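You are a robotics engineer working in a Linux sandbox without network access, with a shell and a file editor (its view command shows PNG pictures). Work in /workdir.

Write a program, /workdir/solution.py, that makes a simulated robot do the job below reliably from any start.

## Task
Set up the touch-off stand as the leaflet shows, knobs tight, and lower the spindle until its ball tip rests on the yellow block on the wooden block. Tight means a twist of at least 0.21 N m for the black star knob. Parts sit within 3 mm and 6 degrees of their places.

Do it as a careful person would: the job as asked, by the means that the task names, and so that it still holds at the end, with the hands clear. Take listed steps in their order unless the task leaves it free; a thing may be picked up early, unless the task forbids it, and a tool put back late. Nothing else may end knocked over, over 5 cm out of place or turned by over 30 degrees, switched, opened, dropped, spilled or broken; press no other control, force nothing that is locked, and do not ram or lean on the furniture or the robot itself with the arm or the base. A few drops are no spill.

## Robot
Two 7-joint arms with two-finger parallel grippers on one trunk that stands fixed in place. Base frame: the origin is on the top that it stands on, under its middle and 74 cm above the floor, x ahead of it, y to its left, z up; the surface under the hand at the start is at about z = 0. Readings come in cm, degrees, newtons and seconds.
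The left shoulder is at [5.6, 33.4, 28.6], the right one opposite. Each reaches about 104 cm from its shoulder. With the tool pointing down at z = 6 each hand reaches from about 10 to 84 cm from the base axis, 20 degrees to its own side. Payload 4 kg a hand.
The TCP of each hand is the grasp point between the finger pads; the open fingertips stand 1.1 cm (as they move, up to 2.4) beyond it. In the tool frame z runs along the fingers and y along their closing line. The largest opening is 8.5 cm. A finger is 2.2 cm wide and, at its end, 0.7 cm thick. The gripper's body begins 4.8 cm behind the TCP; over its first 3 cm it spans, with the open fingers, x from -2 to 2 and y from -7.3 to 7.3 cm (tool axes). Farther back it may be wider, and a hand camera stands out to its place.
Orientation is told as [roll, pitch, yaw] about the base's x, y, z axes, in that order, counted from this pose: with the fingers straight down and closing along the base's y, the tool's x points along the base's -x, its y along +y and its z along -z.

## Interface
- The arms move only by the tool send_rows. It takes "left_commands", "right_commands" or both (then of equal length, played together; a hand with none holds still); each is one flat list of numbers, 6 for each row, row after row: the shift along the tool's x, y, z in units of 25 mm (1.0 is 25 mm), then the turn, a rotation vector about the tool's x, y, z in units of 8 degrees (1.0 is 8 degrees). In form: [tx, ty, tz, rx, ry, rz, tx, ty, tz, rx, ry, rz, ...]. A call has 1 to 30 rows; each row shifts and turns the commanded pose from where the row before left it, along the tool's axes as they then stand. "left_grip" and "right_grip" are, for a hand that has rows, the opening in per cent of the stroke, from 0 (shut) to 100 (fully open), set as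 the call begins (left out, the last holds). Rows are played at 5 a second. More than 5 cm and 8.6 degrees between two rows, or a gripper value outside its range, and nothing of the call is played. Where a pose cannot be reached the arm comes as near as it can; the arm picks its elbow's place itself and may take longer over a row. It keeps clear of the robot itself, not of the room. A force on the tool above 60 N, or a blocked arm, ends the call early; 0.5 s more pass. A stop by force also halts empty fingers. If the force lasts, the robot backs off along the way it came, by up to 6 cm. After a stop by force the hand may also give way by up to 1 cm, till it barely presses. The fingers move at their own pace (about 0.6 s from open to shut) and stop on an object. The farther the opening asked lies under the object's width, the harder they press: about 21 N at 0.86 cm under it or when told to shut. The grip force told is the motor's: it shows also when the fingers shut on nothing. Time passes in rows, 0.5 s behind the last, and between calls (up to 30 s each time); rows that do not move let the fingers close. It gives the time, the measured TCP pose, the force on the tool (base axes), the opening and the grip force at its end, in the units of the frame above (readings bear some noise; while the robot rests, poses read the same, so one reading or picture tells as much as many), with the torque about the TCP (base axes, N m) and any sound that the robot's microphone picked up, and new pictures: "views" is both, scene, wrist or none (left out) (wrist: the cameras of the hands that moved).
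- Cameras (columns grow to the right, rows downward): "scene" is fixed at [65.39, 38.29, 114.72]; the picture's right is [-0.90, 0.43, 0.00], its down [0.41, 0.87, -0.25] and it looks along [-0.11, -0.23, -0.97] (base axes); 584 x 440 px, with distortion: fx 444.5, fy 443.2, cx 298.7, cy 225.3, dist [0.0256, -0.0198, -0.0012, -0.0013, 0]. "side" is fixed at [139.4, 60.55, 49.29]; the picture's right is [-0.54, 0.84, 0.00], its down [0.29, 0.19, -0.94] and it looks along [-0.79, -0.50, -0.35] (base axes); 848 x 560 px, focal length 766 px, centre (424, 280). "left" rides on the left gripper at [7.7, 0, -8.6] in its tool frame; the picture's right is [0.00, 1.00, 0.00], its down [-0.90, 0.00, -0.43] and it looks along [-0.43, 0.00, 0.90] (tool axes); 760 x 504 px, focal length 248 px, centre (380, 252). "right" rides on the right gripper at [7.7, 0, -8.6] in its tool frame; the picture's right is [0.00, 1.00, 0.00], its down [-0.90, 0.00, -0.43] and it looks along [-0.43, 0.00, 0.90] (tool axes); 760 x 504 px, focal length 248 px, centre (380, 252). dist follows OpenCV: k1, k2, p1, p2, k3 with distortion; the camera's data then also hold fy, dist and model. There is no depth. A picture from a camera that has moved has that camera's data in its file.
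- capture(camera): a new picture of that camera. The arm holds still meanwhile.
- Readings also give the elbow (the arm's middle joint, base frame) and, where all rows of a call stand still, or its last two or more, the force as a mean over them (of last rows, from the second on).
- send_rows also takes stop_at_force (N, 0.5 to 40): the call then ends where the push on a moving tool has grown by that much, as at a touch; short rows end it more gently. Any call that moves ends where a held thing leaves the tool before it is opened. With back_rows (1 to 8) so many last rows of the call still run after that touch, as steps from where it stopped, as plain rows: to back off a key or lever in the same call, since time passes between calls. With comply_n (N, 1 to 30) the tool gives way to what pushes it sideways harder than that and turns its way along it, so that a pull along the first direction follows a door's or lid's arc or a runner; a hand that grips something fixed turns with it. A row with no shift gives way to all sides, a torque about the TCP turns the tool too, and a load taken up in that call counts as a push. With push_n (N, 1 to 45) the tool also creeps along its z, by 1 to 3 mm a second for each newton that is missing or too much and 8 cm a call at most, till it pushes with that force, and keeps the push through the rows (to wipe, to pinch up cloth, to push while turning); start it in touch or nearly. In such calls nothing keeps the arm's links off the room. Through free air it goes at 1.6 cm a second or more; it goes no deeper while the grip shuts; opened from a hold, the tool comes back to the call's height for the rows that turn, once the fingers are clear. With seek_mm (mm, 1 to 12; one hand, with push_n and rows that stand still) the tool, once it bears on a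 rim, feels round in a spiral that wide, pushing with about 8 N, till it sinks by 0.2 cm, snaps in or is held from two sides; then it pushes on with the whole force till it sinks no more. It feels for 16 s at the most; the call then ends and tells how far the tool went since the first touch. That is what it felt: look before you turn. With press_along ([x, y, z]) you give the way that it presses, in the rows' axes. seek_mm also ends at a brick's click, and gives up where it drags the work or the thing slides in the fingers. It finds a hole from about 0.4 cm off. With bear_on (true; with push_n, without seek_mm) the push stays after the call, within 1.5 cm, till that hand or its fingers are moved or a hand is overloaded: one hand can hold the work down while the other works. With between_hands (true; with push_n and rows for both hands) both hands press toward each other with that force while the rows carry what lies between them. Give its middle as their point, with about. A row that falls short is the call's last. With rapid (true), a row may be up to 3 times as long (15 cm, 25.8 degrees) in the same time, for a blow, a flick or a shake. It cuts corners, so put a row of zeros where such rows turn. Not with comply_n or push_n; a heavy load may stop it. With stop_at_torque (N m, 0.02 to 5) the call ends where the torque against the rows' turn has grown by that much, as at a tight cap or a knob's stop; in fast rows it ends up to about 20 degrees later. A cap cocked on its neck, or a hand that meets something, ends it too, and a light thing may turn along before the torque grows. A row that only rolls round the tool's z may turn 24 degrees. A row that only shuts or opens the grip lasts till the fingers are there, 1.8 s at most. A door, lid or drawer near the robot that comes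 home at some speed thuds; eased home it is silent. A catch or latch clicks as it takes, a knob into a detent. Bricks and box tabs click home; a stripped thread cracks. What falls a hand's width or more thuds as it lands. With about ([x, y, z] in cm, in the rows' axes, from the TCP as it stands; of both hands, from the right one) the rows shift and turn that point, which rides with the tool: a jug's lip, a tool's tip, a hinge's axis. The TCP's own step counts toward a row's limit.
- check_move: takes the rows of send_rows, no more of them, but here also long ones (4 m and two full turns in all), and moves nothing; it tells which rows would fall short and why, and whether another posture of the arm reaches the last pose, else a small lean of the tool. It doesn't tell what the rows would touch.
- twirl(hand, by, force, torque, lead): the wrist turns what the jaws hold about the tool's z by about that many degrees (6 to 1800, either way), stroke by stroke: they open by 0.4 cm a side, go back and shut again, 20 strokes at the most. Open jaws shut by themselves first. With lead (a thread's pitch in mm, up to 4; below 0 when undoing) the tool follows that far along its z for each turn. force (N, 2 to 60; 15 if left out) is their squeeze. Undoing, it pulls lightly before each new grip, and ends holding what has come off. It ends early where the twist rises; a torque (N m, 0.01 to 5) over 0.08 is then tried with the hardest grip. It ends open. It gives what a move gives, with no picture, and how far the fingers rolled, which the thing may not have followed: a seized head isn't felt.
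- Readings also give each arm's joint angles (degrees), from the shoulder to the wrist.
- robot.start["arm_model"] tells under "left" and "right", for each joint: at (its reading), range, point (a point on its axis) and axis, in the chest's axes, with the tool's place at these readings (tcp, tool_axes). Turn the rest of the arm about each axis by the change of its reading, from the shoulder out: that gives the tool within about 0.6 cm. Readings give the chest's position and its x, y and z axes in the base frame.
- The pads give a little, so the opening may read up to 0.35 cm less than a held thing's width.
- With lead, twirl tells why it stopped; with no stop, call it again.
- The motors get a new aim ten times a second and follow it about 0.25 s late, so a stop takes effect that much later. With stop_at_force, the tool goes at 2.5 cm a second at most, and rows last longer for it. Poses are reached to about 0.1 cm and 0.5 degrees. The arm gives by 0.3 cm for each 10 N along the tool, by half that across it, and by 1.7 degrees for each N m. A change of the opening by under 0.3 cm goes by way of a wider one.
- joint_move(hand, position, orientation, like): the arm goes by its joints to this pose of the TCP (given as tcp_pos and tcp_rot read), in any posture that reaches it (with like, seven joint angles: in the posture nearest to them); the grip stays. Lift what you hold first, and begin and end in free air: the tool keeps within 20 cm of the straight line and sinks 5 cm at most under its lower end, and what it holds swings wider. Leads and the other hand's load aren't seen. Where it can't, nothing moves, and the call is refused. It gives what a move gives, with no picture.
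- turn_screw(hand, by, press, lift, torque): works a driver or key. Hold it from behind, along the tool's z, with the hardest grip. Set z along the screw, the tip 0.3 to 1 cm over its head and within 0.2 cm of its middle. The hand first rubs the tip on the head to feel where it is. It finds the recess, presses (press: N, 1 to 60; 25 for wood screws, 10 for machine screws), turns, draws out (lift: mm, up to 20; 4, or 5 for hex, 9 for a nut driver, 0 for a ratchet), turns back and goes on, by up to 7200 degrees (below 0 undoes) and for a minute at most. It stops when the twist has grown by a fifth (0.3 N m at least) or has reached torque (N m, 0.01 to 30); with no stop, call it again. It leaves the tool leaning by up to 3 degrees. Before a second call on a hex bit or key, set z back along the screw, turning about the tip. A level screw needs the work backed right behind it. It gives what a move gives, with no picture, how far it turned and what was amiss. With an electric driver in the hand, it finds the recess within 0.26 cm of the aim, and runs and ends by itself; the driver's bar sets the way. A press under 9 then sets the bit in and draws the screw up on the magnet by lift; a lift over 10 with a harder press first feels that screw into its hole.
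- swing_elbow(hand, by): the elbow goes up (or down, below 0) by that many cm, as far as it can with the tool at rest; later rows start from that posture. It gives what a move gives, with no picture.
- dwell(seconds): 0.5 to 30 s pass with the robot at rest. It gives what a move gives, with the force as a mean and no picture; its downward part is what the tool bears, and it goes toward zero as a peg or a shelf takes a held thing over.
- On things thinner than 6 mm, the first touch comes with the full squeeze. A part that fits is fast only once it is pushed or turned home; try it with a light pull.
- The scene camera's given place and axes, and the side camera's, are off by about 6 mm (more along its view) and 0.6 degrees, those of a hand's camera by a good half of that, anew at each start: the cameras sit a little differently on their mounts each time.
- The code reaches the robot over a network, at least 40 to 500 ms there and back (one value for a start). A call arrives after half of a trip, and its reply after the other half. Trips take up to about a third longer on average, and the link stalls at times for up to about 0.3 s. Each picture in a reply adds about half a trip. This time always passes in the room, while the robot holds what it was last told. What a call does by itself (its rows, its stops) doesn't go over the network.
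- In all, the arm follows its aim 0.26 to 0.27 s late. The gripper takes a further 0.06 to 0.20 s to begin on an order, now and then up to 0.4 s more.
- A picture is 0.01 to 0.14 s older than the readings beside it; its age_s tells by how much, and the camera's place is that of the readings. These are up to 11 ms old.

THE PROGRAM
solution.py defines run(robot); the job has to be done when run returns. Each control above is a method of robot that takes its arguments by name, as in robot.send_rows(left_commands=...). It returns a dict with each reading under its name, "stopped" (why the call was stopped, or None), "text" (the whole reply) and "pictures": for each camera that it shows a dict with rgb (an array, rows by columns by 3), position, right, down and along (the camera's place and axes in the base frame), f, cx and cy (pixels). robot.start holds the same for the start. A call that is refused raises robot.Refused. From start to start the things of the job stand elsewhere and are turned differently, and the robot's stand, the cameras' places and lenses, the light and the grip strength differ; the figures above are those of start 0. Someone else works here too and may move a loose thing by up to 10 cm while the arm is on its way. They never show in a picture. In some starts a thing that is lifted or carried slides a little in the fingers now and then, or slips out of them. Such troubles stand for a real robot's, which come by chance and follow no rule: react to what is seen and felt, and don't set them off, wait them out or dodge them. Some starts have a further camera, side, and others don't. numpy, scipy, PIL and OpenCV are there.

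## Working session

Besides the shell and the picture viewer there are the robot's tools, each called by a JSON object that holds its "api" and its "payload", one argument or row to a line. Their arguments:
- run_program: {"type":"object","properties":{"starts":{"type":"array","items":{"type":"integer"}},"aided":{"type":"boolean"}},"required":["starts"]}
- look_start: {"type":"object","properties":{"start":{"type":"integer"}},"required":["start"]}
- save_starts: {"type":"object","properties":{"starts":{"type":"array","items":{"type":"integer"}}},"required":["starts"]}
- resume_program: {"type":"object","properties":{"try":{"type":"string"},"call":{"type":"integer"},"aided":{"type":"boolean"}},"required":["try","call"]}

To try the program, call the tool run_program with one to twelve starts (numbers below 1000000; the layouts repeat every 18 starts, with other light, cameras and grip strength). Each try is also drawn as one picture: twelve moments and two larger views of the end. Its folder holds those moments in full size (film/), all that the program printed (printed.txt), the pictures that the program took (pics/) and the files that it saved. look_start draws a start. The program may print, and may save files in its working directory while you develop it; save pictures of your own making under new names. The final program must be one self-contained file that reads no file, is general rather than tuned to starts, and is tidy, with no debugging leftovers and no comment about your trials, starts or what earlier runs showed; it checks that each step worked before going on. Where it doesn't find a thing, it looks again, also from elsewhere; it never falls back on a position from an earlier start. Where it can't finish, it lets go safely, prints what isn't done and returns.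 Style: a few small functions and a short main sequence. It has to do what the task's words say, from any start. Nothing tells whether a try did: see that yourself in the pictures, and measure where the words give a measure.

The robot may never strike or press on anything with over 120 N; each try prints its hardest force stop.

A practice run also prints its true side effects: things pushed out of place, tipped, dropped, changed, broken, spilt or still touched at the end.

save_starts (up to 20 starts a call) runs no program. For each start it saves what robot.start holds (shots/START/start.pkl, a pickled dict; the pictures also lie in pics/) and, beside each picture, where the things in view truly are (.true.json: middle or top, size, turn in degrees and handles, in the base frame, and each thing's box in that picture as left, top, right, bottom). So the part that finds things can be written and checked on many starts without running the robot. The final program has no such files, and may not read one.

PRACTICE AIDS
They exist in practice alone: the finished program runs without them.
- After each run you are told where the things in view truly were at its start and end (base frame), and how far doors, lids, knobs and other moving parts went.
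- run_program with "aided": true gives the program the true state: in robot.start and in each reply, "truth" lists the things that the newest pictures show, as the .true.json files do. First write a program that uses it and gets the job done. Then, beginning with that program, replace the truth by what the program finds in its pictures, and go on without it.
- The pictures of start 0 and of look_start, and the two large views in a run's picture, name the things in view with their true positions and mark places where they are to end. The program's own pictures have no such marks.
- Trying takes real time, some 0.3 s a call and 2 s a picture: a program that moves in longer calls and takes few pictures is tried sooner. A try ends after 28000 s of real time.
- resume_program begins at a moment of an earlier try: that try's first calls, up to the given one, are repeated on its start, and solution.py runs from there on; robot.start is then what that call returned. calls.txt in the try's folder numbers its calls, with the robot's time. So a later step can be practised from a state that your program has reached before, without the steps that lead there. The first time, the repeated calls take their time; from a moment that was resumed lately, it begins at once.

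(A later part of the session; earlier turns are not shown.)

```bash
cd /workdir && cat src/c_view* src/d_arm*
```

```text
# ---------------------------------------------------------------- seeing

# The hue, saturation and log brightness (against the table's) between which each colour lies.
COLOURS = {"table": (-175, -125, 0.115, 0.32, -3, 3), "blue": (110, 165, 0.25, 3, -3, 3),
           "yellow": (-100, -63, 0.36, 3, -3, 3), "wood": (-54, -25, 0.3, 0.9, -3, 3), "red": (-18, 8, 0.45, 3, -3, 3),
           "plate": (-22, 10, 0.11, 0.33, -3, 3), "cream": (-88, -58, 0.16, 0.29, -0.5, 3),
           "steel": (-180, 180, 0, 0.09, -3, 3), "black": (-180, 180, 0, 0.1, -4, -0.1),
           "white": (-180, 180, 0, 0.13, 0, 3)}
GREY = np.array([0.17, 0.1, 0], np.float32)  # a neutral tone against the table's green


def camera_pose(picture):
    return np.vstack([np.transpose([picture[key] for key in ("right", "down", "along", "position")]), [0, 0, 0, 1]])


class View:
    """A picture with its camera's pose. Pixels that show the robot's balls (rows of x, y, z, radius) are left out."""

    def __init__(self, picture, pose, balls):
        self.pose = pose
        self.focal = np.array([picture["f"], picture.get("fy", picture["f"])])
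        self.centre = np.array([picture["cx"], picture["cy"]]) - 0.5
        rgb = np.ascontiguousarray(picture["rgb"][..., :3], np.uint8)
        if "dist" in picture:
            lens = np.vstack([np.c_[np.diag(self.focal), self.centre], [0, 0, 1]])
            rgb = cv2.undistort(rgb, lens, np.array(picture["dist"], float))
        self.rgb = cv2.GaussianBlur(rgb.astype(np.float32), (0, 0), 0.6)
        self.clear = cv2.copyMakeBorder(np.ones_like(rgb[4:-4, 4:-4, 0]), 4, 4, 4, 4, cv2.BORDER_CONSTANT)
        ring = outline(1, 1, 1, 0.5)[0]
        for *centre, radius in balls:
            ray = unit(centre - self.pose[:3, 3])
            across = unit(np.cross(ray, self.pose[:3, 0] + 0.01))
            self.cover(self.clear, centre + (radius * 1.1 + 0.1) * ring @ [across, np.cross(ray, across)])
        self.likeness = self.sort_colours()

    def sort_colours(self):
        """For each colour, how much each pixel is like it. The greenest large part of the table is the standard."""
        red, green, blue = np.moveaxis(np.log(self.rgb + 4), 2, 0)
        tone = np.dstack([red - green, blue - green, green])
        at = self.pixels(grid(range(6, 90, 2), range(-42, 42, 2), [0]))
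        sample = tone[at][self.clear[at] > 0]
        if len(sample) < 60:
            sample = np.array([[-0.14, -0.15, 4.75]], np.float32)
        greenness = sample[:, :2].sum(1)
        tone -= np.median(sample[abs(greenness - np.quantile(greenness, 0.25, method="lower")) < 0.07], 0) + GREY
        u, v, light = np.moveaxis(tone, 2, 0)
        hue, strength = np.degrees(np.arctan2(v, u)), np.hypot(u, v)
        return {colour: np.clip(1 - abs(hue - hue.clip(h0, h1)) * strength / 3.5 - abs(light - light.clip(l0, l1)) / 0.35
                                - abs(strength - strength.clip(s0, s1)) / (0.05 + s0 / 4), 0, 1)
                for colour, (h0, h1, s0, s1, l0, l1) in COLOURS.items()}

    def cover(self, mask, points):
        """Blank the outline of these points in a mask."""
        points = points[apply(inv(self.pose), points)[:, 2] > 1]
        if len(points) > 2:
            cv2.fillConvexPoly(mask, cv2.convexHull(self.project(points).round().astype(np.int32)), 0)

    def project(self, points, mount=np.eye(4)):
        seen = apply(inv(self.pose @ mount), points)
        at = seen[..., :2] / np.maximum(seen[..., 2:], 0.5) * self.focal + self.centre
        return np.where(seen[..., 2:] > 0.5, at, -99)

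    def pixels(self, points):
        """Row and column of each point; those outside the picture fall on its blanked border."""
        at = np.clip(self.project(points) + 0.5, 0, np.array(self.clear.shape[::-1]) - 1).astype(int)
        return at[..., 1], at[..., 0]

    def match(self, shape, pose, mount, reach):
        """Edge points of the shape, the nearest strong edge within reach (cm) across each, and that direction."""
        edges = shape.edges((inv(pose) @ self.pose @ mount)[:3, 3])
        at = self.project(apply(pose, edges[:, :3]), mount)
        across = unit(self.project(apply(pose, edges[:, :3] + 0.02 * edges[:, 3:]), mount) - at)[:, ::-1] * [1, -1]
        reach = max(1.6, reach * self.focal[0] / norm(pose[:3, 3] - self.pose[:3, 3]))
        steps = np.arange(-reach - 1, reach + 1.01, 1 / 3)
        line = (at[:, None] + across[:, None] * steps[:, None]).astype(np.float32)
        shown = cv2.remap(self.clear, line, None, cv2.INTER_NEAREST).all(1)
        colours = cv2.remap(self.rgb, line, None, cv2.INTER_CUBIC)
        slope = norm(colours[:, 4:] - colours[:, :-4], axis=2)
        before, here, after = slope[:, :-2], slope[:, 1:-1], slope[:, 2:]
        merit = here * (here > before) * (here >= after) * (here > 5) * np.exp(-(steps[3:-3] / reach) ** 2)
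        offset = steps[3:-3] + (before - after) / np.minimum(6 * (before - 2 * here + after), -1e-6)
        offset = offset[np.arange(len(at)), merit.argmax(1)]
        good = shown & (merit.max(1) > 0)
        return edges[good, :3], (at + across * offset[:, None])[good], across[good], reach, shown.sum()


class Pattern:
    """Scores poses of a shape, from -1 to 1, by the colours that a view shows on and around it."""

    def __init__(self, shape, view, mask):
        self.shape, self.view, self.mask = shape, view, mask
        self.least = 0.35 if shape is LEAFLET else 0.75  # the share that has to show for a full score
        colours, like = sorted(set(shape.colours[shape.painted])), view.likeness
        self.labels = np.array(colours + ["around"])
        ground = np.max([like[colour] for colour in ("table", "plate", "blue") if colour not in colours], 0)
        around = ground - np.max([like[colour] for colour in colours], 0)
        self.evidence = np.array([like[colour] - ground for colour in colours] + [around]) * mask

    def scores(self, poses, count=240):
        """Scores for rows of poses; each row is taken to show the side that its first pose shows."""
        points, colours = self.shape.cast((inv(poses[:, 0]) @ self.view.pose)[:, :3, 3], count)
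        member = colours[..., None] == self.labels
        weight = (member / np.sqrt(member.sum(1, keepdims=True) + 8)).sum(2)
        weight = np.stack([weight * ~member[..., -1], weight * member[..., -1]], -1)
        weight /= weight.sum(1, keepdims=True) + 1e-9
        at = self.view.pixels(apply(poses, points[:, None]))
        seen, shown = self.evidence[(member.argmax(2)[:, None], *at)] @ weight, self.mask[at] @ weight
        return seen / np.maximum(shown, self.least) @ [0.6, 0.4]

    def settle(self, pose, slack, axes=np.eye(4)):
        """The score and the best pose within about slack along and about the axes."""
        for scale in (1, 0.5, 0.25, 0.12):
            steps = np.vstack([np.zeros(6), RANDOM.normal(size=(300, 6)) * slack * scale])
            scores = self.scores(self.shape.moved(pose, axes, steps)[None], 600)[0]
            pose = self.shape.moved(pose, axes, steps[np.argsort(-scores)[:5]].mean(0))
        return scores.max(), pose

    def spots(self, colour, low, high, count):
        """The places that show most of the colour, on the level from corner low to corner high."""
        xs, ys = (np.arange(low[k], high[k], 0.5) for k in (0, 1))
        spots = grid(xs, ys, [low[2]])
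        shown = np.maximum(self.evidence[(list(self.labels).index(colour), *self.view.pixels(spots))], 0)
        blur = float(np.sort(self.shape.high - self.shape.low)[1]) / 1.5
        shown = cv2.GaussianBlur(shown.reshape(len(xs), len(ys)), (0, 0), blur, borderType=cv2.BORDER_CONSTANT).ravel()
        for _ in range(count):
            if shown.max() > 0.06:
                yield spots[shown.argmax(), :2]
                shown[norm(spots - spots[shown.argmax()], axis=1) < self.shape.radius + 1] = 0

    def search(self, rests, spots, level):
        """Scores and poses of the ways to lie on a level that suit each of the spots best."""
        rests = np.vstack([rests, turn("z", 180) @ rests[abs(rests[:, 2, 2]) < 0.99]])
        ways = (turn("z", range(0, 180, 15))[:, None] @ rests).reshape(-1, 4, 4)
        reach = self.shape.radius / 2
        offsets = np.vstack([[0, 0], grid(*[np.linspace(-reach, reach, 8)] * 2)])
        for spot in spots:
            poses = shift(*(spot + offsets).T, level) @ ways[:, None]
            scores = self.scores(poses).reshape(-1, len(rests), len(offsets))
            for k in np.flatnonzero(scores.max((0, 2)) > max(0.2, scores.max() - 0.15)):
                yaw, at = np.unravel_index(scores[:, k].argmax(), scores[:, k].shape)
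                yield self.settle(poses[yaw * len(rests) + k, at], np.array([reach / 4] * 2 + [0, 0, 0, 7]))


def fit(shape, pose, views, slack, axes=np.eye(4), mount_slack=(0,) * 6, reach=0.3):
    """Fit a pose, and perhaps the camera's mount, to the edges in the views.

    slack says how far the shape may shift along and turn about the axes. Returns the pose, the change of the mount
    and the share of the edges that were met."""
    slack, x = np.r_[slack, mount_slack], np.zeros(12)
    free = np.flatnonzero(slack)

    def placed(x):
        return shape.moved(pose, axes, x[:6] * slack[:6]), motion(x[6:] * slack[6:])

    def misses(x):
        body, mount = placed(x)
        return np.concatenate([((view.project(apply(body, points), mount) - at) * across).sum(1)
                               for view, (points, at, across, _, _) in zip(views, matches)])

    for reach in np.geomspace(reach, 0.08, 7):
        matches = [view.match(shape, *placed(x), reach) for view in views]
        width = np.concatenate([np.full(len(match[0]), match[3] / 3) for match in matches])
        for _ in range(3):
            miss = misses(x)
            rate = np.transpose([(misses(x + 1e-4 * np.eye(12)[k]) - miss) / 1e-4 for k in free])
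            weight = 0.05 / (width ** 2 + miss ** 2)
            x[free] -= np.linalg.solve(rate.T * weight @ rate + np.eye(len(free)), rate.T @ (weight * miss) + x[free])
    return *placed(x), (abs(misses(x)) < 0.8).sum() / (sum(match[4] for match in matches) + 10)


# ---------------------------------------------------------------- the arms

UPPER_ARM, FOREARM, HAND = 42.08, 31.44, 30.95
LIMITS = np.array([168, 120, 168, 142, 168, 113, 168])
SWIVELS = np.array([0, -20, 20, -45, 45])
DOWN = turn("y", 180)  # the tool with its fingers straight down
STROKE = 8.5
LINK_BALLS = np.array([(0, 0, -back, 6, 1.5) for back in np.linspace(0, 28, 5)])
ARM_SHAPES = [Shape(slab("any", -28.6, 0, 5.5)), Shape(slab("any", -UPPER_ARM - 6, 6, 7)),
              Shape(slab("any", -FOREARM, 6, 7)), Shape(slab("any", -HAND, -16, 6.5), slab("any", -16, 2.5, 9))]


def fingertip(width):
    """How far the fingertips stand beyond the TCP at this opening."""
    return np.sqrt(5.75 ** 2 - (3.7 - (STROKE - width) / 2) ** 2) - 3.3


def hand_balls(width, opening):
    """Balls (x, y, z, radius, margin) that fill the hand, with its fingers anywhere from the opening to the width."""
    y, z = opening / 2, fingertip(width)
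    half = [(x, y + 0.35, z - back, 0.35, 0.1) for x in (-0.8, 0, 0.8) for back in (0.3, 1.1)]
    half += [(x, y + 0.65, z - back, 0.65, 0.1) for x in (-0.5, 0.5) for back in (2, 3.1)]
    half += [(x, *at, 1.2, 0.3) for x in (-0.7, 0.7) for at in np.linspace((y + 1.7, z - 4.9), (5.5, -9.2), 4)]
    half += [(0, 2, -6.8, 2, 0.3), (0, 2, -9, 2.1, 0.3), (5.5, 2.3, -14.5, 2.4, 0.6)]
    middle = [(0, 0, -6.8, 2, 0.3), (-3.7, 0, -9, 1.9, 0.4), (-3.7, 0, -11, 1.9, 0.4), (8.2, 0, -9.6, 1.8, 0.5),
              (5.5, 0, -11.5, 1.6, 0.5), (0, 0, -12.5, 4.1, 0.5), (0, 0, -16, 4.1, 0.5), (0, 0, -20, 4.8, 1),
              (0, 0, -25, 5.5, 1), (0, 0, -HAND, 6, 1)]
    return np.vstack([half, np.multiply(half, [1, -1, 1, 1, 1]), middle])


def carried(poses, balls):
    """The balls as they lie at each of the poses."""
    centres = apply(poses, balls[:, :3])
    return np.concatenate([centres, np.broadcast_to(balls[:, 3:], centres.shape[:-1] + (2,))], -1)


def swing(pose):
    """The angles about z, y and z of a rotation; of the two answers, both, the second with a negative middle angle."""
    sign = np.reshape(BOTH[::-1], (2,) + (1,) * (pose.ndim - 2))
    return np.degrees(np.stack([np.arctan2(sign * pose[..., 1, 2], sign * pose[..., 0, 2]),
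                                sign * np.arccos(np.clip(pose[..., 2, 2], -1, 1)),
                                np.arctan2(sign * pose[..., 2, 1], -sign * pose[..., 2, 0])], -1))


@dataclass
class Grip:
    pose: np.ndarray  # of the tool, in the part's frame
    width: float
    opening: float  # of the fingers as they come and go

    def balls(self, ease=0.0):
        """The hand's balls, with their margins eased by so much."""
        return hand_balls(self.width, self.opening) - [0, 0, 0, 0, ease]


class Arm:
    """One arm: its model, its latest readings and the calls that move it."""

    def __init__(self, robot, side):
        self.robot, self.side, self.reply = robot, side, robot.start
        self.shoulder = np.array([6, 33 if side == "left" else -33, 28.57])
        self.signs = np.array([-1, 1, 1, 1, 1, 1, 1] if side == "left" else [1, 1, -1, 1, -1, 1, -1])
        self.mount = inv(self.pose) @ camera_pose(robot.start["pictures"][side])  # how the hand's camera sits
        self.calibrated = False
        self.shunned = []  # postures that it found no way to
        self.part = self.grip = None  # what it holds, and how

    def read(self, name):
        return np.array(self.reply[f"{self.side}_{name}"], float)

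    @property
    def pose(self):
        roll, pitch, yaw = self.read("tcp_rot")
        return shift(*self.read("tcp_pos")) @ turn("z", yaw) @ turn("y", pitch) @ turn("x", roll) @ DOWN

    @property
    def joints(self):
        return self.read("joint angles") * self.signs

    @property
    def opening(self):
        return float(np.clip(self.read("grip_width"), 0, STROKE))

    def chain(self, joints):
        """The poses of elbow, wrist and tool for postures."""
        a, b, c, d, e, f, g = np.moveaxis(joints, -1, 0)
        elbow = shift(*self.shoulder) @ turn("z", a) @ turn("y", b) @ turn("z", c) @ shift(z=UPPER_ARM)
        wrist = elbow @ turn("y", d) @ shift(z=FOREARM)
        return elbow, wrist, wrist @ turn("z", e) @ turn("y", f) @ turn("z", g + 180) @ shift(z=HAND)

    def links(self, joints):
        """The balls of upper arm and forearm for postures."""
        return np.concatenate([carried(end, LINK_BALLS) for end in self.chain(joints)[:2]], -2)

    def solids(self, joints):
        return list(zip(ARM_SHAPES, (shift(*self.shoulder), *self.chain(joints))))

    def parked(self):
        """A posture high up and close to the arm's base."""
        return np.array([-12 * np.sign(self.shoulder[1]), -10, 0, 55, 0, 108, np.clip(self.joints[6], -150, 150)])

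    def postures(self, poses):
        """For each tool pose and each swivel of the elbow the joint angles, or NaN where out of reach."""
        wrist = (poses[..., :3, 3] - HAND * poses[..., :3, 2] - self.shoulder)[..., None, :]
        span = norm(wrist, axis=-1)
        bend = tilt((span ** 2 - UPPER_ARM ** 2 - FOREARM ** 2) / (2 * UPPER_ARM * FOREARM))
        lift = tilt((span ** 2 + UPPER_ARM ** 2 - FOREARM ** 2) / (2 * UPPER_ARM * span))
        upper = (turn("z", np.degrees(np.arctan2(wrist[..., 1], wrist[..., 0]))) @ turn("y", tilt(wrist[..., 2] / span))
                 @ turn("z", SWIVELS) @ turn("y", -lift))
        first = swing(upper)
        last = swing(np.swapaxes(upper @ turn("y", bend), -1, -2) @ (poses @ turn("z", 180))[..., None, :, :])
        first, last = np.where(abs(first[0, ..., 2:]) < 90, *first), np.where(abs(last[0, ..., :1]) < 90, *last)
        joints = np.concatenate([first, np.broadcast_to(bend[..., None], first.shape[:-1] + (1,)), last], -1)
        return np.where((abs(joints) < LIMITS).all(-1, keepdims=True) & (bend[..., None] > 14), joints, np.nan)

    def balls(self):
        """The balls of the whole arm as it stands."""
        column = [(*self.shoulder[:2], z, 6, 0) for z in np.arange(3, 42, 5)]
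        hand = carried(self.pose, hand_balls(self.opening, self.opening))
        return np.vstack([column, self.links(self.joints), hand])

    def hold(self, part, grip, pose):
        """Note that a part is held, at this pose as far as the pads leave it free to lie so."""
        slide = step_of(inv(pose @ grip.pose) @ self.pose) * [1, 0, 1, 0, 1, 0]
        self.part, self.grip = part, replace(grip, pose=grip.pose @ motion(slide))
        part.pose = self.pose @ inv(self.grip.pose)

    def call(self, control, **arguments):
        """Use a control. Returns whether it was stopped."""
        try:
            self.reply = getattr(self.robot, control)(**arguments)
        except self.robot.Refused as refusal:
            raise Refusal(f"the {self.side} arm could not move: {refusal}") from refusal
        if self.part and ("left the tool" in (self.reply["stopped"] or "") or self.opening < 1):
            part, self.part = self.part, None
            part.lose()
            raise Trouble(f"the {part.name} left the fingers")
        if self.part:
            self.part.pose = self.pose @ inv(self.grip.pose)
        return bool(self.reply["stopped"])

    def rows(self, rows, **options):
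        flat = np.ravel(np.divide(rows, [2.5, 2.5, 2.5, 8, 8, 8])).tolist()
        return self.call("send_rows", **{f"{self.side}_commands": flat}, **options)

    def fingers(self, opening):
        self.rows(np.zeros((1, 6)), **{f"{self.side}_grip": min(100.0, float(opening) / STROKE * 100)})

    def slide(self, goal, pace=2.0, **options):
        """Go straight to a pose, by so many cm a row. Returns whether the hand was stopped on its way."""
        step = step_of(inv(self.pose) @ goal)
        count = int(np.clip(max(norm(step[:3]) / pace, norm(step[3:]) / 4) + 1, 2, 30))
        poses = motion(np.linspace(0, 1, count + 1)[:, None] * step)
        if self.rows(step_of(inv(poses[:-1]) @ poses[1:]), **options):
            return True
        if norm(self.pose[:3, 3] - goal[:3, 3]) > 1:
            raise Trouble(f"the {self.side} arm fell short")
        return False

    def swing_to(self, joints):
        tool = self.chain(joints)[2]
        with warnings.catch_warnings(action="ignore"):
            angles = Rotation.from_matrix((tool @ DOWN)[:3, :3]).as_euler("xyz", degrees=True)
        if self.call("joint_move", hand=self.side, position=tool[:3, 3].tolist(), orientation=angles.tolist(),
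                     like=(joints * self.signs).tolist()):
            raise Trouble(f"the {self.side} arm met something on its way")
```

```bash
cd /workdir && cat src/e_room*
```

```text
# ---------------------------------------------------------------- the room: what is where

FLAT = np.array([0.3, 0.3, 0, 0, 0, 3])  # slack of a thing that lies on a level
ASKEW = np.array([0.5, 0.5, 0.5, 8, 8, 8])  # and of one that may lean on something
FAINT, LIKELY, SURE = 0.38, 0.5, 0.66  # merits of a sighting
MERIT = itemgetter(0)


class Room:
    """The robot and all that is known about the things around it."""

    def __init__(self, robot):
        self.robot, self.arms = robot, [Arm(robot, "left"), Arm(robot, "right")]
        self.cameras = [camera for camera in ("left", "right", "scene", "side") if camera in robot.start["pictures"]]
        self.stand = Thing("stand", STAND, "plate", resting(STAND, UPRIGHT))
        self.leaflet = Thing("leaflet", LEAFLET, "white", (shift(z=13.47) @ turn("x", 60))[None])
        self.parts = parts_in_order()
        self.table = np.array([[-12, -75, 0.0], [112, 75, 0]])  # two corners
        self.wall = []

    def solids(self, *without):
        things = [thing for thing in (self.stand, self.leaflet, *self.parts) if thing.pose is not None]
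        holder = [(HOLDER, self.stand.pose @ shift(21.55, -3.55))] if self.stand in things else []
        return [(thing.shape, thing.pose) for thing in things if thing not in without] + holder + POLE

    def loose(self, *without):
        return [part for part in self.parts if part.pose is not None and not part.seated and part not in without]

    def other(self, arm):
        return self.arms[arm is self.arms[0]]

    def obstacles(self, arm, *without):
        """What an arm has to keep clear of while the other one is parked."""
        other = self.other(arm)
        return self.solids(arm.part, *without) + arm.solids(arm.joints)[:1] + other.solids(other.parked())

    def clearance(self, balls, solids, limit=3.0):
        """The gap of each ball, less its margin, to the table, the wall and the solids."""
        centres, size = balls[..., :3].astype(np.float32), balls[..., 3] + balls[..., 4]
        gap = np.minimum(centres[..., 2] - size, limit)
        for shape, pose in solids + self.wall:
            local = apply(inv(pose).astype(np.float32), centres)
            near = shape.boxes(local, (size + gap)[..., None].clip(0))
            gap[near] = np.minimum(gap[near], shape.distance(local[near]) - size[near])
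        return gap

    def hidden(self, eyes, point):
        """How far the line of sight from each eye to a point runs through things that do not lie at the point."""
        line = np.linspace(eyes, np.broadcast_to(point, eyes.shape), 24)[:-1]
        return sum((shape.distance(apply(inv(pose), line)) < 0.6).sum(0) for shape, pose in self.solids()
                   if not shape.boxes(apply(inv(pose), point[None]), 0)[0] or shape is STAND)

    def view(self, camera, picture=None, depth=np.inf):
        """A new picture or the given one, with the robot left out as far as it is nearer than the depth."""
        picture = picture or self.robot.capture(camera=camera)["pictures"][camera]
        pose = next((arm.pose @ arm.mount for arm in self.arms if arm.side == camera), camera_pose(picture))
        balls = np.vstack([arm.balls() for arm in self.arms])[:, :4]
        return View(picture, pose, balls[norm(balls[:, :3] - pose[:3, 3], axis=1) < depth])

    def mask(self, view, thing, level):
        """The pixels over the table that show neither the robot nor another known thing that rises above the level."""
        beyond = np.ones_like(view.clear)
        view.cover(beyond, grid(*np.linspace(*self.table, 30).T[:2], [0]))
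        mask = view.clear * (1 - beyond)
        for shape, pose in self.solids(thing):
            for hull in shape.hulls:
                points = apply(pose, hull)
                if points[:, 2].max() > level + 0.002:
                    view.cover(mask, points)
        return mask

    def levels(self, thing):
        """Opposite corners of each level that the thing could lie on."""
        levels = [self.table]
        for base in [self.stand] + [part for part in self.parts if part.seated and part.shape in (WOOD, BRIDGE)]:
            if thing.holds:
                top = apply(base.pose, base.shape.hulls[1 if base.shape is WOOD else 0])
                levels.append(np.array([[*top[:, :2].min(0), top[:, 2].max()], top.max(0)]))
        return levels


def refine(pattern, pose, slack, axes=np.eye(4)):
    """Fit a pose to the edges in the pattern's view. Returns its merit, by edges and colours, and the pose."""
    pose, _, share = fit(pattern.shape, pose, [pattern.view], slack, axes)
    return (share + pattern.scores(pose[None, None], 900)[0, 0]) / 2, pose


def sightings(room, thing, view):
    """Merit and pose of the likeliest sightings of a thing in a view."""
    for low, high in room.levels(thing):
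        pattern = Pattern(thing.shape, view, room.mask(view, thing, low[2]))
        raised = [0, 0, thing.middle(thing.rests[0])[2] * (thing is not room.stand)]
        spots = pattern.spots(thing.colour, low + raised, high, 1 if low[2] else 3)
        found = [(score - thing.doubt(pose), pose) for score, pose in pattern.search(thing.rests, spots, low[2])]
        for score, pose in sorted(found, key=MERIT)[-2:]:
            if score > 0.3:
                merit, pose = refine(pattern, pose, FLAT)
                yield merit - thing.doubt(pose), pose


def find(room, things, views, least=LIKELY):
    """Search the views for those things whose places are not known. Of two at one spot, the better sighting wins."""
    def claim(least):
        for merit, thing, pose in sorted(found, key=MERIT, reverse=True):
            if merit > least and thing.pose is None and not any(other.covers(thing.middle(pose)) for other in things):
                thing.pose = pose

    found = []
    for view, thing in itertools.product(views, sorted(things, key=lambda thing: thing.shape is KNOB)):
        if thing.pose is None:
            found += [(merit, thing, pose) for merit, pose in sightings(room, thing, view)]
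            claim(SURE + 0.04)
    claim(least)


def recognise(room, part, view, thorough):
    """Merit and pose of a part about where it should be in a close view, and how much of that place shows."""
    points = apply(part.pose, part.shape.points)
    level = max(low[2] for low, _ in room.levels(part) if low[2] < max(0, points[:, 2].min()) + 0.6)
    pattern = Pattern(part.shape, view, room.mask(view, part, level))
    shown = pattern.mask[view.pixels(points)].mean()
    found = [refine(pattern, part.pose, FLAT) if shown > 0.3 else (0, part.pose)]
    if shown > 0.3 and (thorough or found[0][0] < SURE):
        starts = sorted(pattern.search(part.rests, [part.middle()[:2]], level), key=MERIT)[-3:]
        found += [refine(pattern, pose, FLAT) for _, pose in starts]
    merit, pose = max(found, key=lambda each: each[0] - part.doubt(each[1]))
    if thorough and shown > 0.3 and merit < SURE + 0.1:
        better, askew = refine(pattern, pattern.settle(pose, ASKEW)[1], ASKEW)
        if better > merit + 0.08 and apply(askew, part.shape.points)[:, 2].min() > level - 0.25:
            merit, pose = better, askew
    return merit, pose, shown


def study(room, part, view):
    """Bring up to date what is known of a part and its neighbours. Returns whether it was about where it should be."""
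    place, merit = part.middle(), 0
    for each in [other for other in room.loose(part) if norm(other.middle() - place) < 22] + [part]:
        merit, pose, shown = recognise(room, each, view, each is part)
        if merit > LIKELY:
            each.pose = pose
        elif shown > 0.85 or each is part:
            each.lose()
    find(room, room.parts, [view])
    if part.pose is None:
        part.missed.append(place)
    return merit > LIKELY


def find_leaflet(room, views):
    """The leaflet stands somewhere behind the stand; all views vote on where."""
    places = np.vstack([[0, 28], grid(range(-22, 23, 2), range(16, 43, 2))])
    poses = room.stand.pose @ shift(*places.T) @ turn("z", range(-40, 41, 5))[:, None] @ room.leaflet.rests
    patterns = [Pattern(LEAFLET, view, room.mask(view, room.leaflet, 0)) for view in views]
    guess = poses.reshape(-1, 4, 4)[sum(pattern.scores(poses, 500) for pattern in patterns).argmax()]
    found = [refine(pattern, pattern.settle(guess, FLAT * 2)[1], FLAT) for pattern in patterns]
    room.leaflet.pose = max([(FAINT, None), *found], key=MERIT)[1]


def measure_leaflet(room, views):
    """Fit the leaflet to its edges in all of the views at once, from several guesses."""
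    guesses = LEAFLET.moved(room.leaflet.pose, np.eye(4), RANDOM.normal(size=(14, 6)) * [1.5, 1.5, 0, 0, 0, 3])
    found = [fit(LEAFLET, guess, views, FLAT * 5, reach=2.5)[::-2] for guess in guesses]
    room.leaflet.pose = max([(LIKELY, room.leaflet.pose), *found], key=MERIT)[1]


def measure_table(room, views):
    """Find the table's edges by its colour. The wall stands along the edge behind the stand."""
    def corners(views):
        spots = grid(range(-14, 125), range(-80, 80), [0])
        green = np.any([(view.likeness["table"] * view.clear)[view.pixels(spots)] > 0.7 for view in views], 0)
        green = cv2.morphologyEx(green.reshape(139, 160).astype(np.uint8), cv2.MORPH_OPEN, np.ones((5, 5)))
        return np.quantile(np.vstack([spots[green.ravel() > 0], [0, 0, 0]]), [0.003, 0.997], axis=0)

    room.table, behind = corners(views), np.round(room.stand.pose[:3, 1])
    edge = max((corners(views[:2]) @ behind).max(), (room.table @ behind).max() - 3)
    facing = turn("z", np.degrees(np.arctan2(behind[1], behind[0])))
    room.wall = [(Shape(slab("any", 0, 200, 10, 200, 1)), facing @ shift(edge + 10.5))]
```

```bash
cd /workdir && cat src/f_plan* src/g_move*
```

```text
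# ---------------------------------------------------------------- planning

HOVER = 8  # how far over its work the hand stops to look
PADS = ((0, 1.2, 0), (0, 0.85, 0.15), (0, 0.5, 0.5), (-0.6, 0.5, 1.5), (0.6, 0.5, 1.5))  # contact across, up a pad; cost


@dataclass
class Targets:
    """Poses that a part may be set down in, each with a cost."""
    part: Thing
    poses: np.ndarray
    costs: np.ndarray
    lean: float = 70
    rise: float = HOVER


def slant(up, lean):
    """The cost of a tool's attitude, from the upward parts of its axes."""
    angle = tilt(-up[..., 2])
    return np.where(angle <= lean, (angle / 35) ** 2 + (up[..., 1] / 0.25) ** 2, np.inf)


def crowding(gaps):
    """The cost of the gaps that balls leave on their way (steps, cases, balls)."""
    gaps = gaps.min(0)
    return np.where(gaps.min(1) > 0, 0.05 * np.exp(-gaps.clip(0) / 0.7).sum(1), np.inf)


def assess(room, arm, poses, balls, solids, rise):
    """For tool poses that are approached from straight above: their costs, and the postures at the height of rise."""
    column = shift(z=np.linspace(0, rise, int(rise / 2) + 1))[:, None] @ poses
    joints = arm.postures(column[[0, -1]])
    costs = np.where(np.isnan(joints).any((0, 3)), np.inf, abs(SWIVELS) / 40)
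    live = np.isfinite(costs).any(1)
    costs[live] += crowding(room.clearance(carried(column[:, live], balls), solids))[:, None]
    live = np.isfinite(costs)
    low, high = joints[:, live]
    slack = np.c_[LIMITS - abs(low), low[:, 3] - 14, abs(low[:, 5])]
    gaps, behind = room.clearance(arm.links(joints[:, live]), solids), (12 - arm.chain(high)[1][:, 0, 3]).clip(0)
    costs[live] += (10 * crowding(gaps) + np.exp(-slack / 8).sum(1) + abs(high - arm.joints).max(1) / 200 + behind / 3
                    + (high[:, 4] / 80) ** 2 + 9 * sum(abs(high - bad)[:, :6].max(1) < 20 for bad in arm.shunned))
    return costs.min(1), joints[1, np.arange(len(poses)), costs.argmin(1)]


def cheapest(room, arm, targets, grips, costs, balls):
    """Try pairs of a target and a grip, the likeliest first. Returns cost, target's and grip's index and posture."""
    guess = targets.costs[:, None] + costs + slant(np.einsum("ti,gij->tgj", targets.poses[:, 2], grips)[..., :3], targets.lean)
    order, stride = np.argsort(guess, None)[:np.isfinite(guess).sum()], 1.0
    solids = room.obstacles(arm, targets.part)
    while len(order):
        t, g = np.unravel_index(order[:int(400 * stride):int(stride)], guess.shape)
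        extra, joints = assess(room, arm, targets.poses[t] @ grips[g], balls, solids, targets.rise)
        best = (guess[t, g] + extra).argmin()
        if np.isfinite(extra[best]):
            return guess[t[best], g[best]] + extra[best], t[best], g[best], joints[best]
        order, stride = order[int(400 * stride):], stride * 1.4
    return np.inf, None, None, None


def seat(room, arm, part, spare=0):
    poses = room.stand.pose @ shift(z=part.fall) @ part.seat @ part.alike()
    return Targets(part, poses, np.zeros(len(poses)), part.lean + spare, max(HOVER, POST_TOP + 6.5 - part.seat[2, 3]))


def free_places(room, arm, part):
    """Ways to lay a part on a clear spot, in easy reach of an arm that can seat it, as handily turned as may be."""
    goal = (room.stand.pose @ part.seat)[:2, 3]
    base = min((arm, room.other(arm)), key=lambda arm: not 28 < norm(arm.shoulder[:2] - goal) < 70).shoulder[:2]
    spots = grid(*[np.arange(low + 9, high - 9, 3) for low, high in room.table.T[:2]], [2])
    solids = room.solids(part) + [each.solids(each.joints)[0] for each in room.arms]
    space = np.min([shape.distance(apply(inv(pose), spots)) for shape, pose in solids], 0) - part.shape.radius
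    costs = (((norm(spots[:, :2] - base, axis=1) - 53) / 14) ** 2 + (10 - space).clip(0) / 3 + 99 * (space < 3)
             + norm(spots - part.middle(), axis=1) / 40 + 9 * sum(norm(spots - spot, axis=1) < 6 for spot in part.missed))
    chosen = []
    for index in np.argsort(costs)[:150]:
        if space[index] > 3 and len(chosen) < 6 and all(norm(spots[index] - spots[k]) > 9 for k in chosen):
            chosen.append(index)
    at, yaw, rest, alike = grid(chosen, range(0, 360, 30), range(len(part.rests)), range(part.symmetry)).astype(int).T
    poses = shift(*spots[at, :2].T) @ turn("z", yaw) @ part.rests[rest] @ part.alike()[alike]
    return Targets(part, poses, costs[at] + 12 * rest)


def choose_grip(room, part, aim, spare):
    """The best way to take a part so that it can go to one of the targets of aim: arm, grip and posture, or None."""
    best = np.inf, None
    for (frame, width, base), arm in itertools.product(part.holds, room.arms):
        if base >= best[0]:
            break
        flip, angle, pad = grid((0, 180), np.arange(0, 360, 7.5), range(len(PADS))).T
        across, depth, costs = np.array(PADS)[pad.astype(int)].T
        grips = frame @ turn("z", flip) @ turn("y", angle) @ shift(across, 0, depth - fingertip(width))
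        grip, shut = Grip(None, width, min(STROKE, width + spare)), hand_balls(width, width)
        fits = (part.shape.distance(apply(grips, shut[:, :3])) > shut[:, 3] - 0.12).all(1)
        grips, costs = grips[fits], costs[fits]
        poses = part.pose @ part.alike()[:, None] @ grips
        picks, joints = slant(poses[..., 2, :3], 70), np.zeros(poses.shape[:2] + (7,))
        targets = aim(room, arm, part)
        usable = tilt(-targets.poses[:, 2] @ grips[:, :, 2].T).min(0, initial=180) <= targets.lean
        picks[(picks > 8) | ~usable] = np.inf
        live = np.isfinite(picks)
        extra, joints[live] = assess(room, arm, poses[live], grip.balls(), room.obstacles(arm), HOVER)
        picks[live] += extra
        costs = costs + picks.min(0) + base + 9 * (not arm.calibrated)
        cost, _, g, _ = cheapest(room, arm, targets, grips, costs, grip.balls())
        if cost < best[0]:
            best = cost, (arm, replace(grip, pose=grips[g]), joints[picks[:, g].argmin(), g])
    return best[1]


def passable(arm, gap_of, start, end):
    """Whether the arm can swing straight from one posture to another."""
    joints = np.linspace(start, end, int(abs(end - start).max() / 1.5) + 3)
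    path, gaps = arm.chain(joints)[2][:, :3, 3], gap_of(joints)
    run = np.r_[0, np.cumsum(norm(np.diff(path[:, :2], axis=0), axis=1))] / 4
    along = unit(path[-1] - path[0])
    aside = path - path[0] - ((path - path[0]) @ along).clip(0, norm(path[-1] - path[0]))[:, None] * along
    return ((gaps > np.minimum(np.minimum(gaps[0] + run, gaps[-1] + run[-1] - run), 2) - 0.3).all()
            and norm(aside, axis=1).max() < 18 and path[:, 2].min() > min(path[0, 2], path[-1, 2]) - 4)


def route(room, arm, goal, barred):
    """Postures that lead the arm and its load to the goal, well clear of all things and by no barred swing."""
    balls, other = hand_balls(arm.opening, arm.opening), room.other(arm)
    if arm.part:
        balls = np.vstack([balls, carried(inv(arm.grip.pose), arm.part.shape.balls())])
    solids = room.solids(arm.part) + arm.solids(arm.joints)[:1] + other.solids(other.joints)

    def gap_of(joints):
        every = np.concatenate([carried(arm.chain(joints)[2], balls), arm.links(joints) - [0, 0, 0, 0, 1]], 1)
        return np.minimum(room.clearance(every, solids).min(1), every[:, :len(balls), 2].min(1) - 5)

    ends = np.array([arm.joints, goal])
    raised = arm.postures(shift(z=np.array([5, 10, 16, 24]))[:, None] @ arm.chain(ends)[2]).reshape(-1, 7)
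    between = ends[0] + RANDOM.random((300, 1)) * (ends[1] - ends[0]) - RANDOM.random((300, 1)) * [0, 35, 0, 0, 0, 0, 0]
    nodes = np.vstack([raised, *ends + RANDOM.normal(0, 9, (30, 2, 7)),
                       between + RANDOM.normal(0, 22, (300, 7)) * RANDOM.random((300, 1))])
    nodes = nodes[(abs(nodes) < LIMITS).all(1) & (nodes[:, 3] > 14)]
    nodes = np.vstack([ends, nodes[gap_of(nodes) > 2][:150]])
    change = abs(nodes[:, None] - nodes)
    times, cleared = change.max(2) + change.sum(2) / 10 + 30, set()
    for start, end in barred:
        times[np.ix_(abs(nodes - start).max(1) < 5, abs(nodes - end).max(1) < 5)] = np.inf
    for _ in range(500):
        came_from, way = dijkstra(times, indices=0, return_predecessors=True)[1], [1]
        while way[0] > 0:
            way.insert(0, came_from[way[0]])
        if way[0] < 0:
            break
        for hop in set(itertools.pairwise(way)) - cleared:
            if not passable(arm, gap_of, *nodes[list(hop)]):
                times[hop] = np.inf
                break
            cleared.add(hop)
        else:
            return nodes[way[1:]]
    return []


# ---------------------------------------------------------------- moving about and looking


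def swing_arm(room, arm, goal):
    """Take an arm to a posture, by another way if the robot refuses one."""
    barred = []
    while len(barred) < 3 and len(way := route(room, arm, goal, barred)):
        try:
            for posture in way:
                arm.swing_to(posture)
            return
        except Refusal:
            barred.append((arm.joints, posture))
    arm.shunned.append(goal)
    raise Trouble(f"the {arm.side} arm finds no way")


def park(room, arm):
    if norm((arm.pose - arm.chain(arm.parked())[2])[:3, 3]) > 5:
        swing_arm(room, arm, arm.parked())


def travel(room, arm, goal):
    park(room, room.other(arm))
    swing_arm(room, arm, goal)


@contextmanager
def dip(arm, opening):
    """However the work under the hand ends, the hand comes straight back up, open unless it holds a part."""
    height = arm.pose[2, 3]
    try:
        yield
    finally:
        if not arm.part:
            arm.fingers(opening)
        arm.slide(shift(z=height - arm.pose[2, 3]) @ arm.pose, stop_at_force=15)


def descend(arm, goal, stages, force):
    """Go down to a pose by stages (height over it, cm a row). Returns whether the hand met something."""
    return any(arm.slide(shift(z=height) @ goal, pace, stop_at_force=force) for height, pace in stages)


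def look(room, arms, point, height, yaws=range(0, 360, 30)):
    """A view of a point from about that far above it, by whichever of the arms gets there best."""
    x, y, yaw = grid((0, -7, 7), (0, -7, 7), yaws).T
    targets = Targets(None, shift(*point) @ shift(x, y) @ turn("z", yaw), np.hypot(x, y) / 7 + RANDOM.random(len(x)), rise=0)
    tools = turn("y", np.arange(120, 241, 15)) @ shift(z=-height)
    costs = room.hidden((targets.poses[:, None] @ tools @ arms[0].mount)[..., :3, 3], point)
    plans = [(*cheapest(room, arm, targets, tools, costs, hand_balls(STROKE, STROKE)), arm) for arm in arms]
    cost, _, _, joints, arm = min(plans, key=itemgetter(0))
    if cost == np.inf:
        raise Trouble("a place is out of sight")
    travel(room, arm, joints)
    arm.fingers(STROKE)
    return room.view(arm.side)


def fit_mount(stand, views):
    """The stand's pose and a change of the camera's mount that suit the views; the first and last face each other."""
    first, last = (Pattern(STAND, view, view.clear).settle(stand, FLAT * 2)[1] for view in (views[0], views[-1]))
    stand = halfway(first, last)
    given, change = views[0].pose, inv(views[0].pose) @ stand @ inv(first) @ views[0].pose
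    for reach in (0.8, 0.4):
        for view in views:
            view.pose = view.pose @ change
        stand, change, share = fit(STAND, stand, views, FLAT * 2, mount_slack=[0.3] * 3 + [0.5] * 3, reach=reach)
    if share < 0.65:
        raise Trouble("the pictures do not show the stand clearly")
    return stand, inv(given) @ views[0].pose @ change


def calibrate(room, arm):
    """Measure the stand and the mount of a hand's camera together, from three looks. Returns these views."""
    x, y, _ = room.stand.pose[:3, 3] - arm.shoulder
    yaws = np.degrees(np.arctan2(y, x)) + 180 - np.copysign(90, arm.joints[6]) * np.array([1, 0, -1])
    points = apply(room.stand.pose, grid((-9, 0, 9), [0], [0]))
    views = [look(room, [arm], point, 22, (yaw - 10, yaw, yaw + 10)) for point, yaw in zip(points, yaws)]
    stand, change = fit_mount(room.stand.pose, views)
    room.stand.pose = halfway(stand, room.stand.pose) if room.other(arm).calibrated else stand
    arm.mount, arm.calibrated = arm.mount @ change, True
    return views


def find_stand(room, pictures):
    """Find stand, leaflet and table in new pictures, or in the given ones. Returns the views."""
    views = [room.view(camera, pictures.get(camera)) for camera in room.cameras]
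    find(room, [room.stand], views)
    if room.stand.pose is not None:
        patterns = [Pattern(STAND, view, view.clear) for view in views]
        room.stand.pose = max(room.stand.pose @ room.stand.alike(),
                              key=lambda pose: sum(pattern.settle(pose, FLAT * 2)[0] for pattern in patterns))
        find_leaflet(room, views)
    if room.leaflet.pose is None:
        for arm in room.arms:
            arm.slide(shift(z=7) @ arm.pose, stop_at_force=8)
        raise Trouble("the stand and its leaflet are not in sight")
    measure_table(room, views)
    return views


def search(room, part):
    """Look for a part from more and more places, first around where it was lost."""
    spots = grid(*[np.linspace(low + 12, high - 12, int((high - low) / 28) + 1) for low, high in room.table.T[:2]], [0])
    first = room.stand.middle() if part.last is None else part.last
    views = [room.view(camera) for camera in room.cameras]
    find(room, room.parts, views)
    for spot in [first, *sorted(spots, key=lambda spot: norm(spot - first))]:
        if part.pose is None:
            with suppress(Trouble):
                views.append(look(room, room.arms, spot * [1, 1, 0], 24))
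                find(room, room.parts, views[-1:])
    if part.pose is None:
        for other in room.loose():
            other.lose()
        find(room, room.parts, views, FAINT)
        part.searches += 1
        raise Trouble(f"the {part.name} is hard to find")
```

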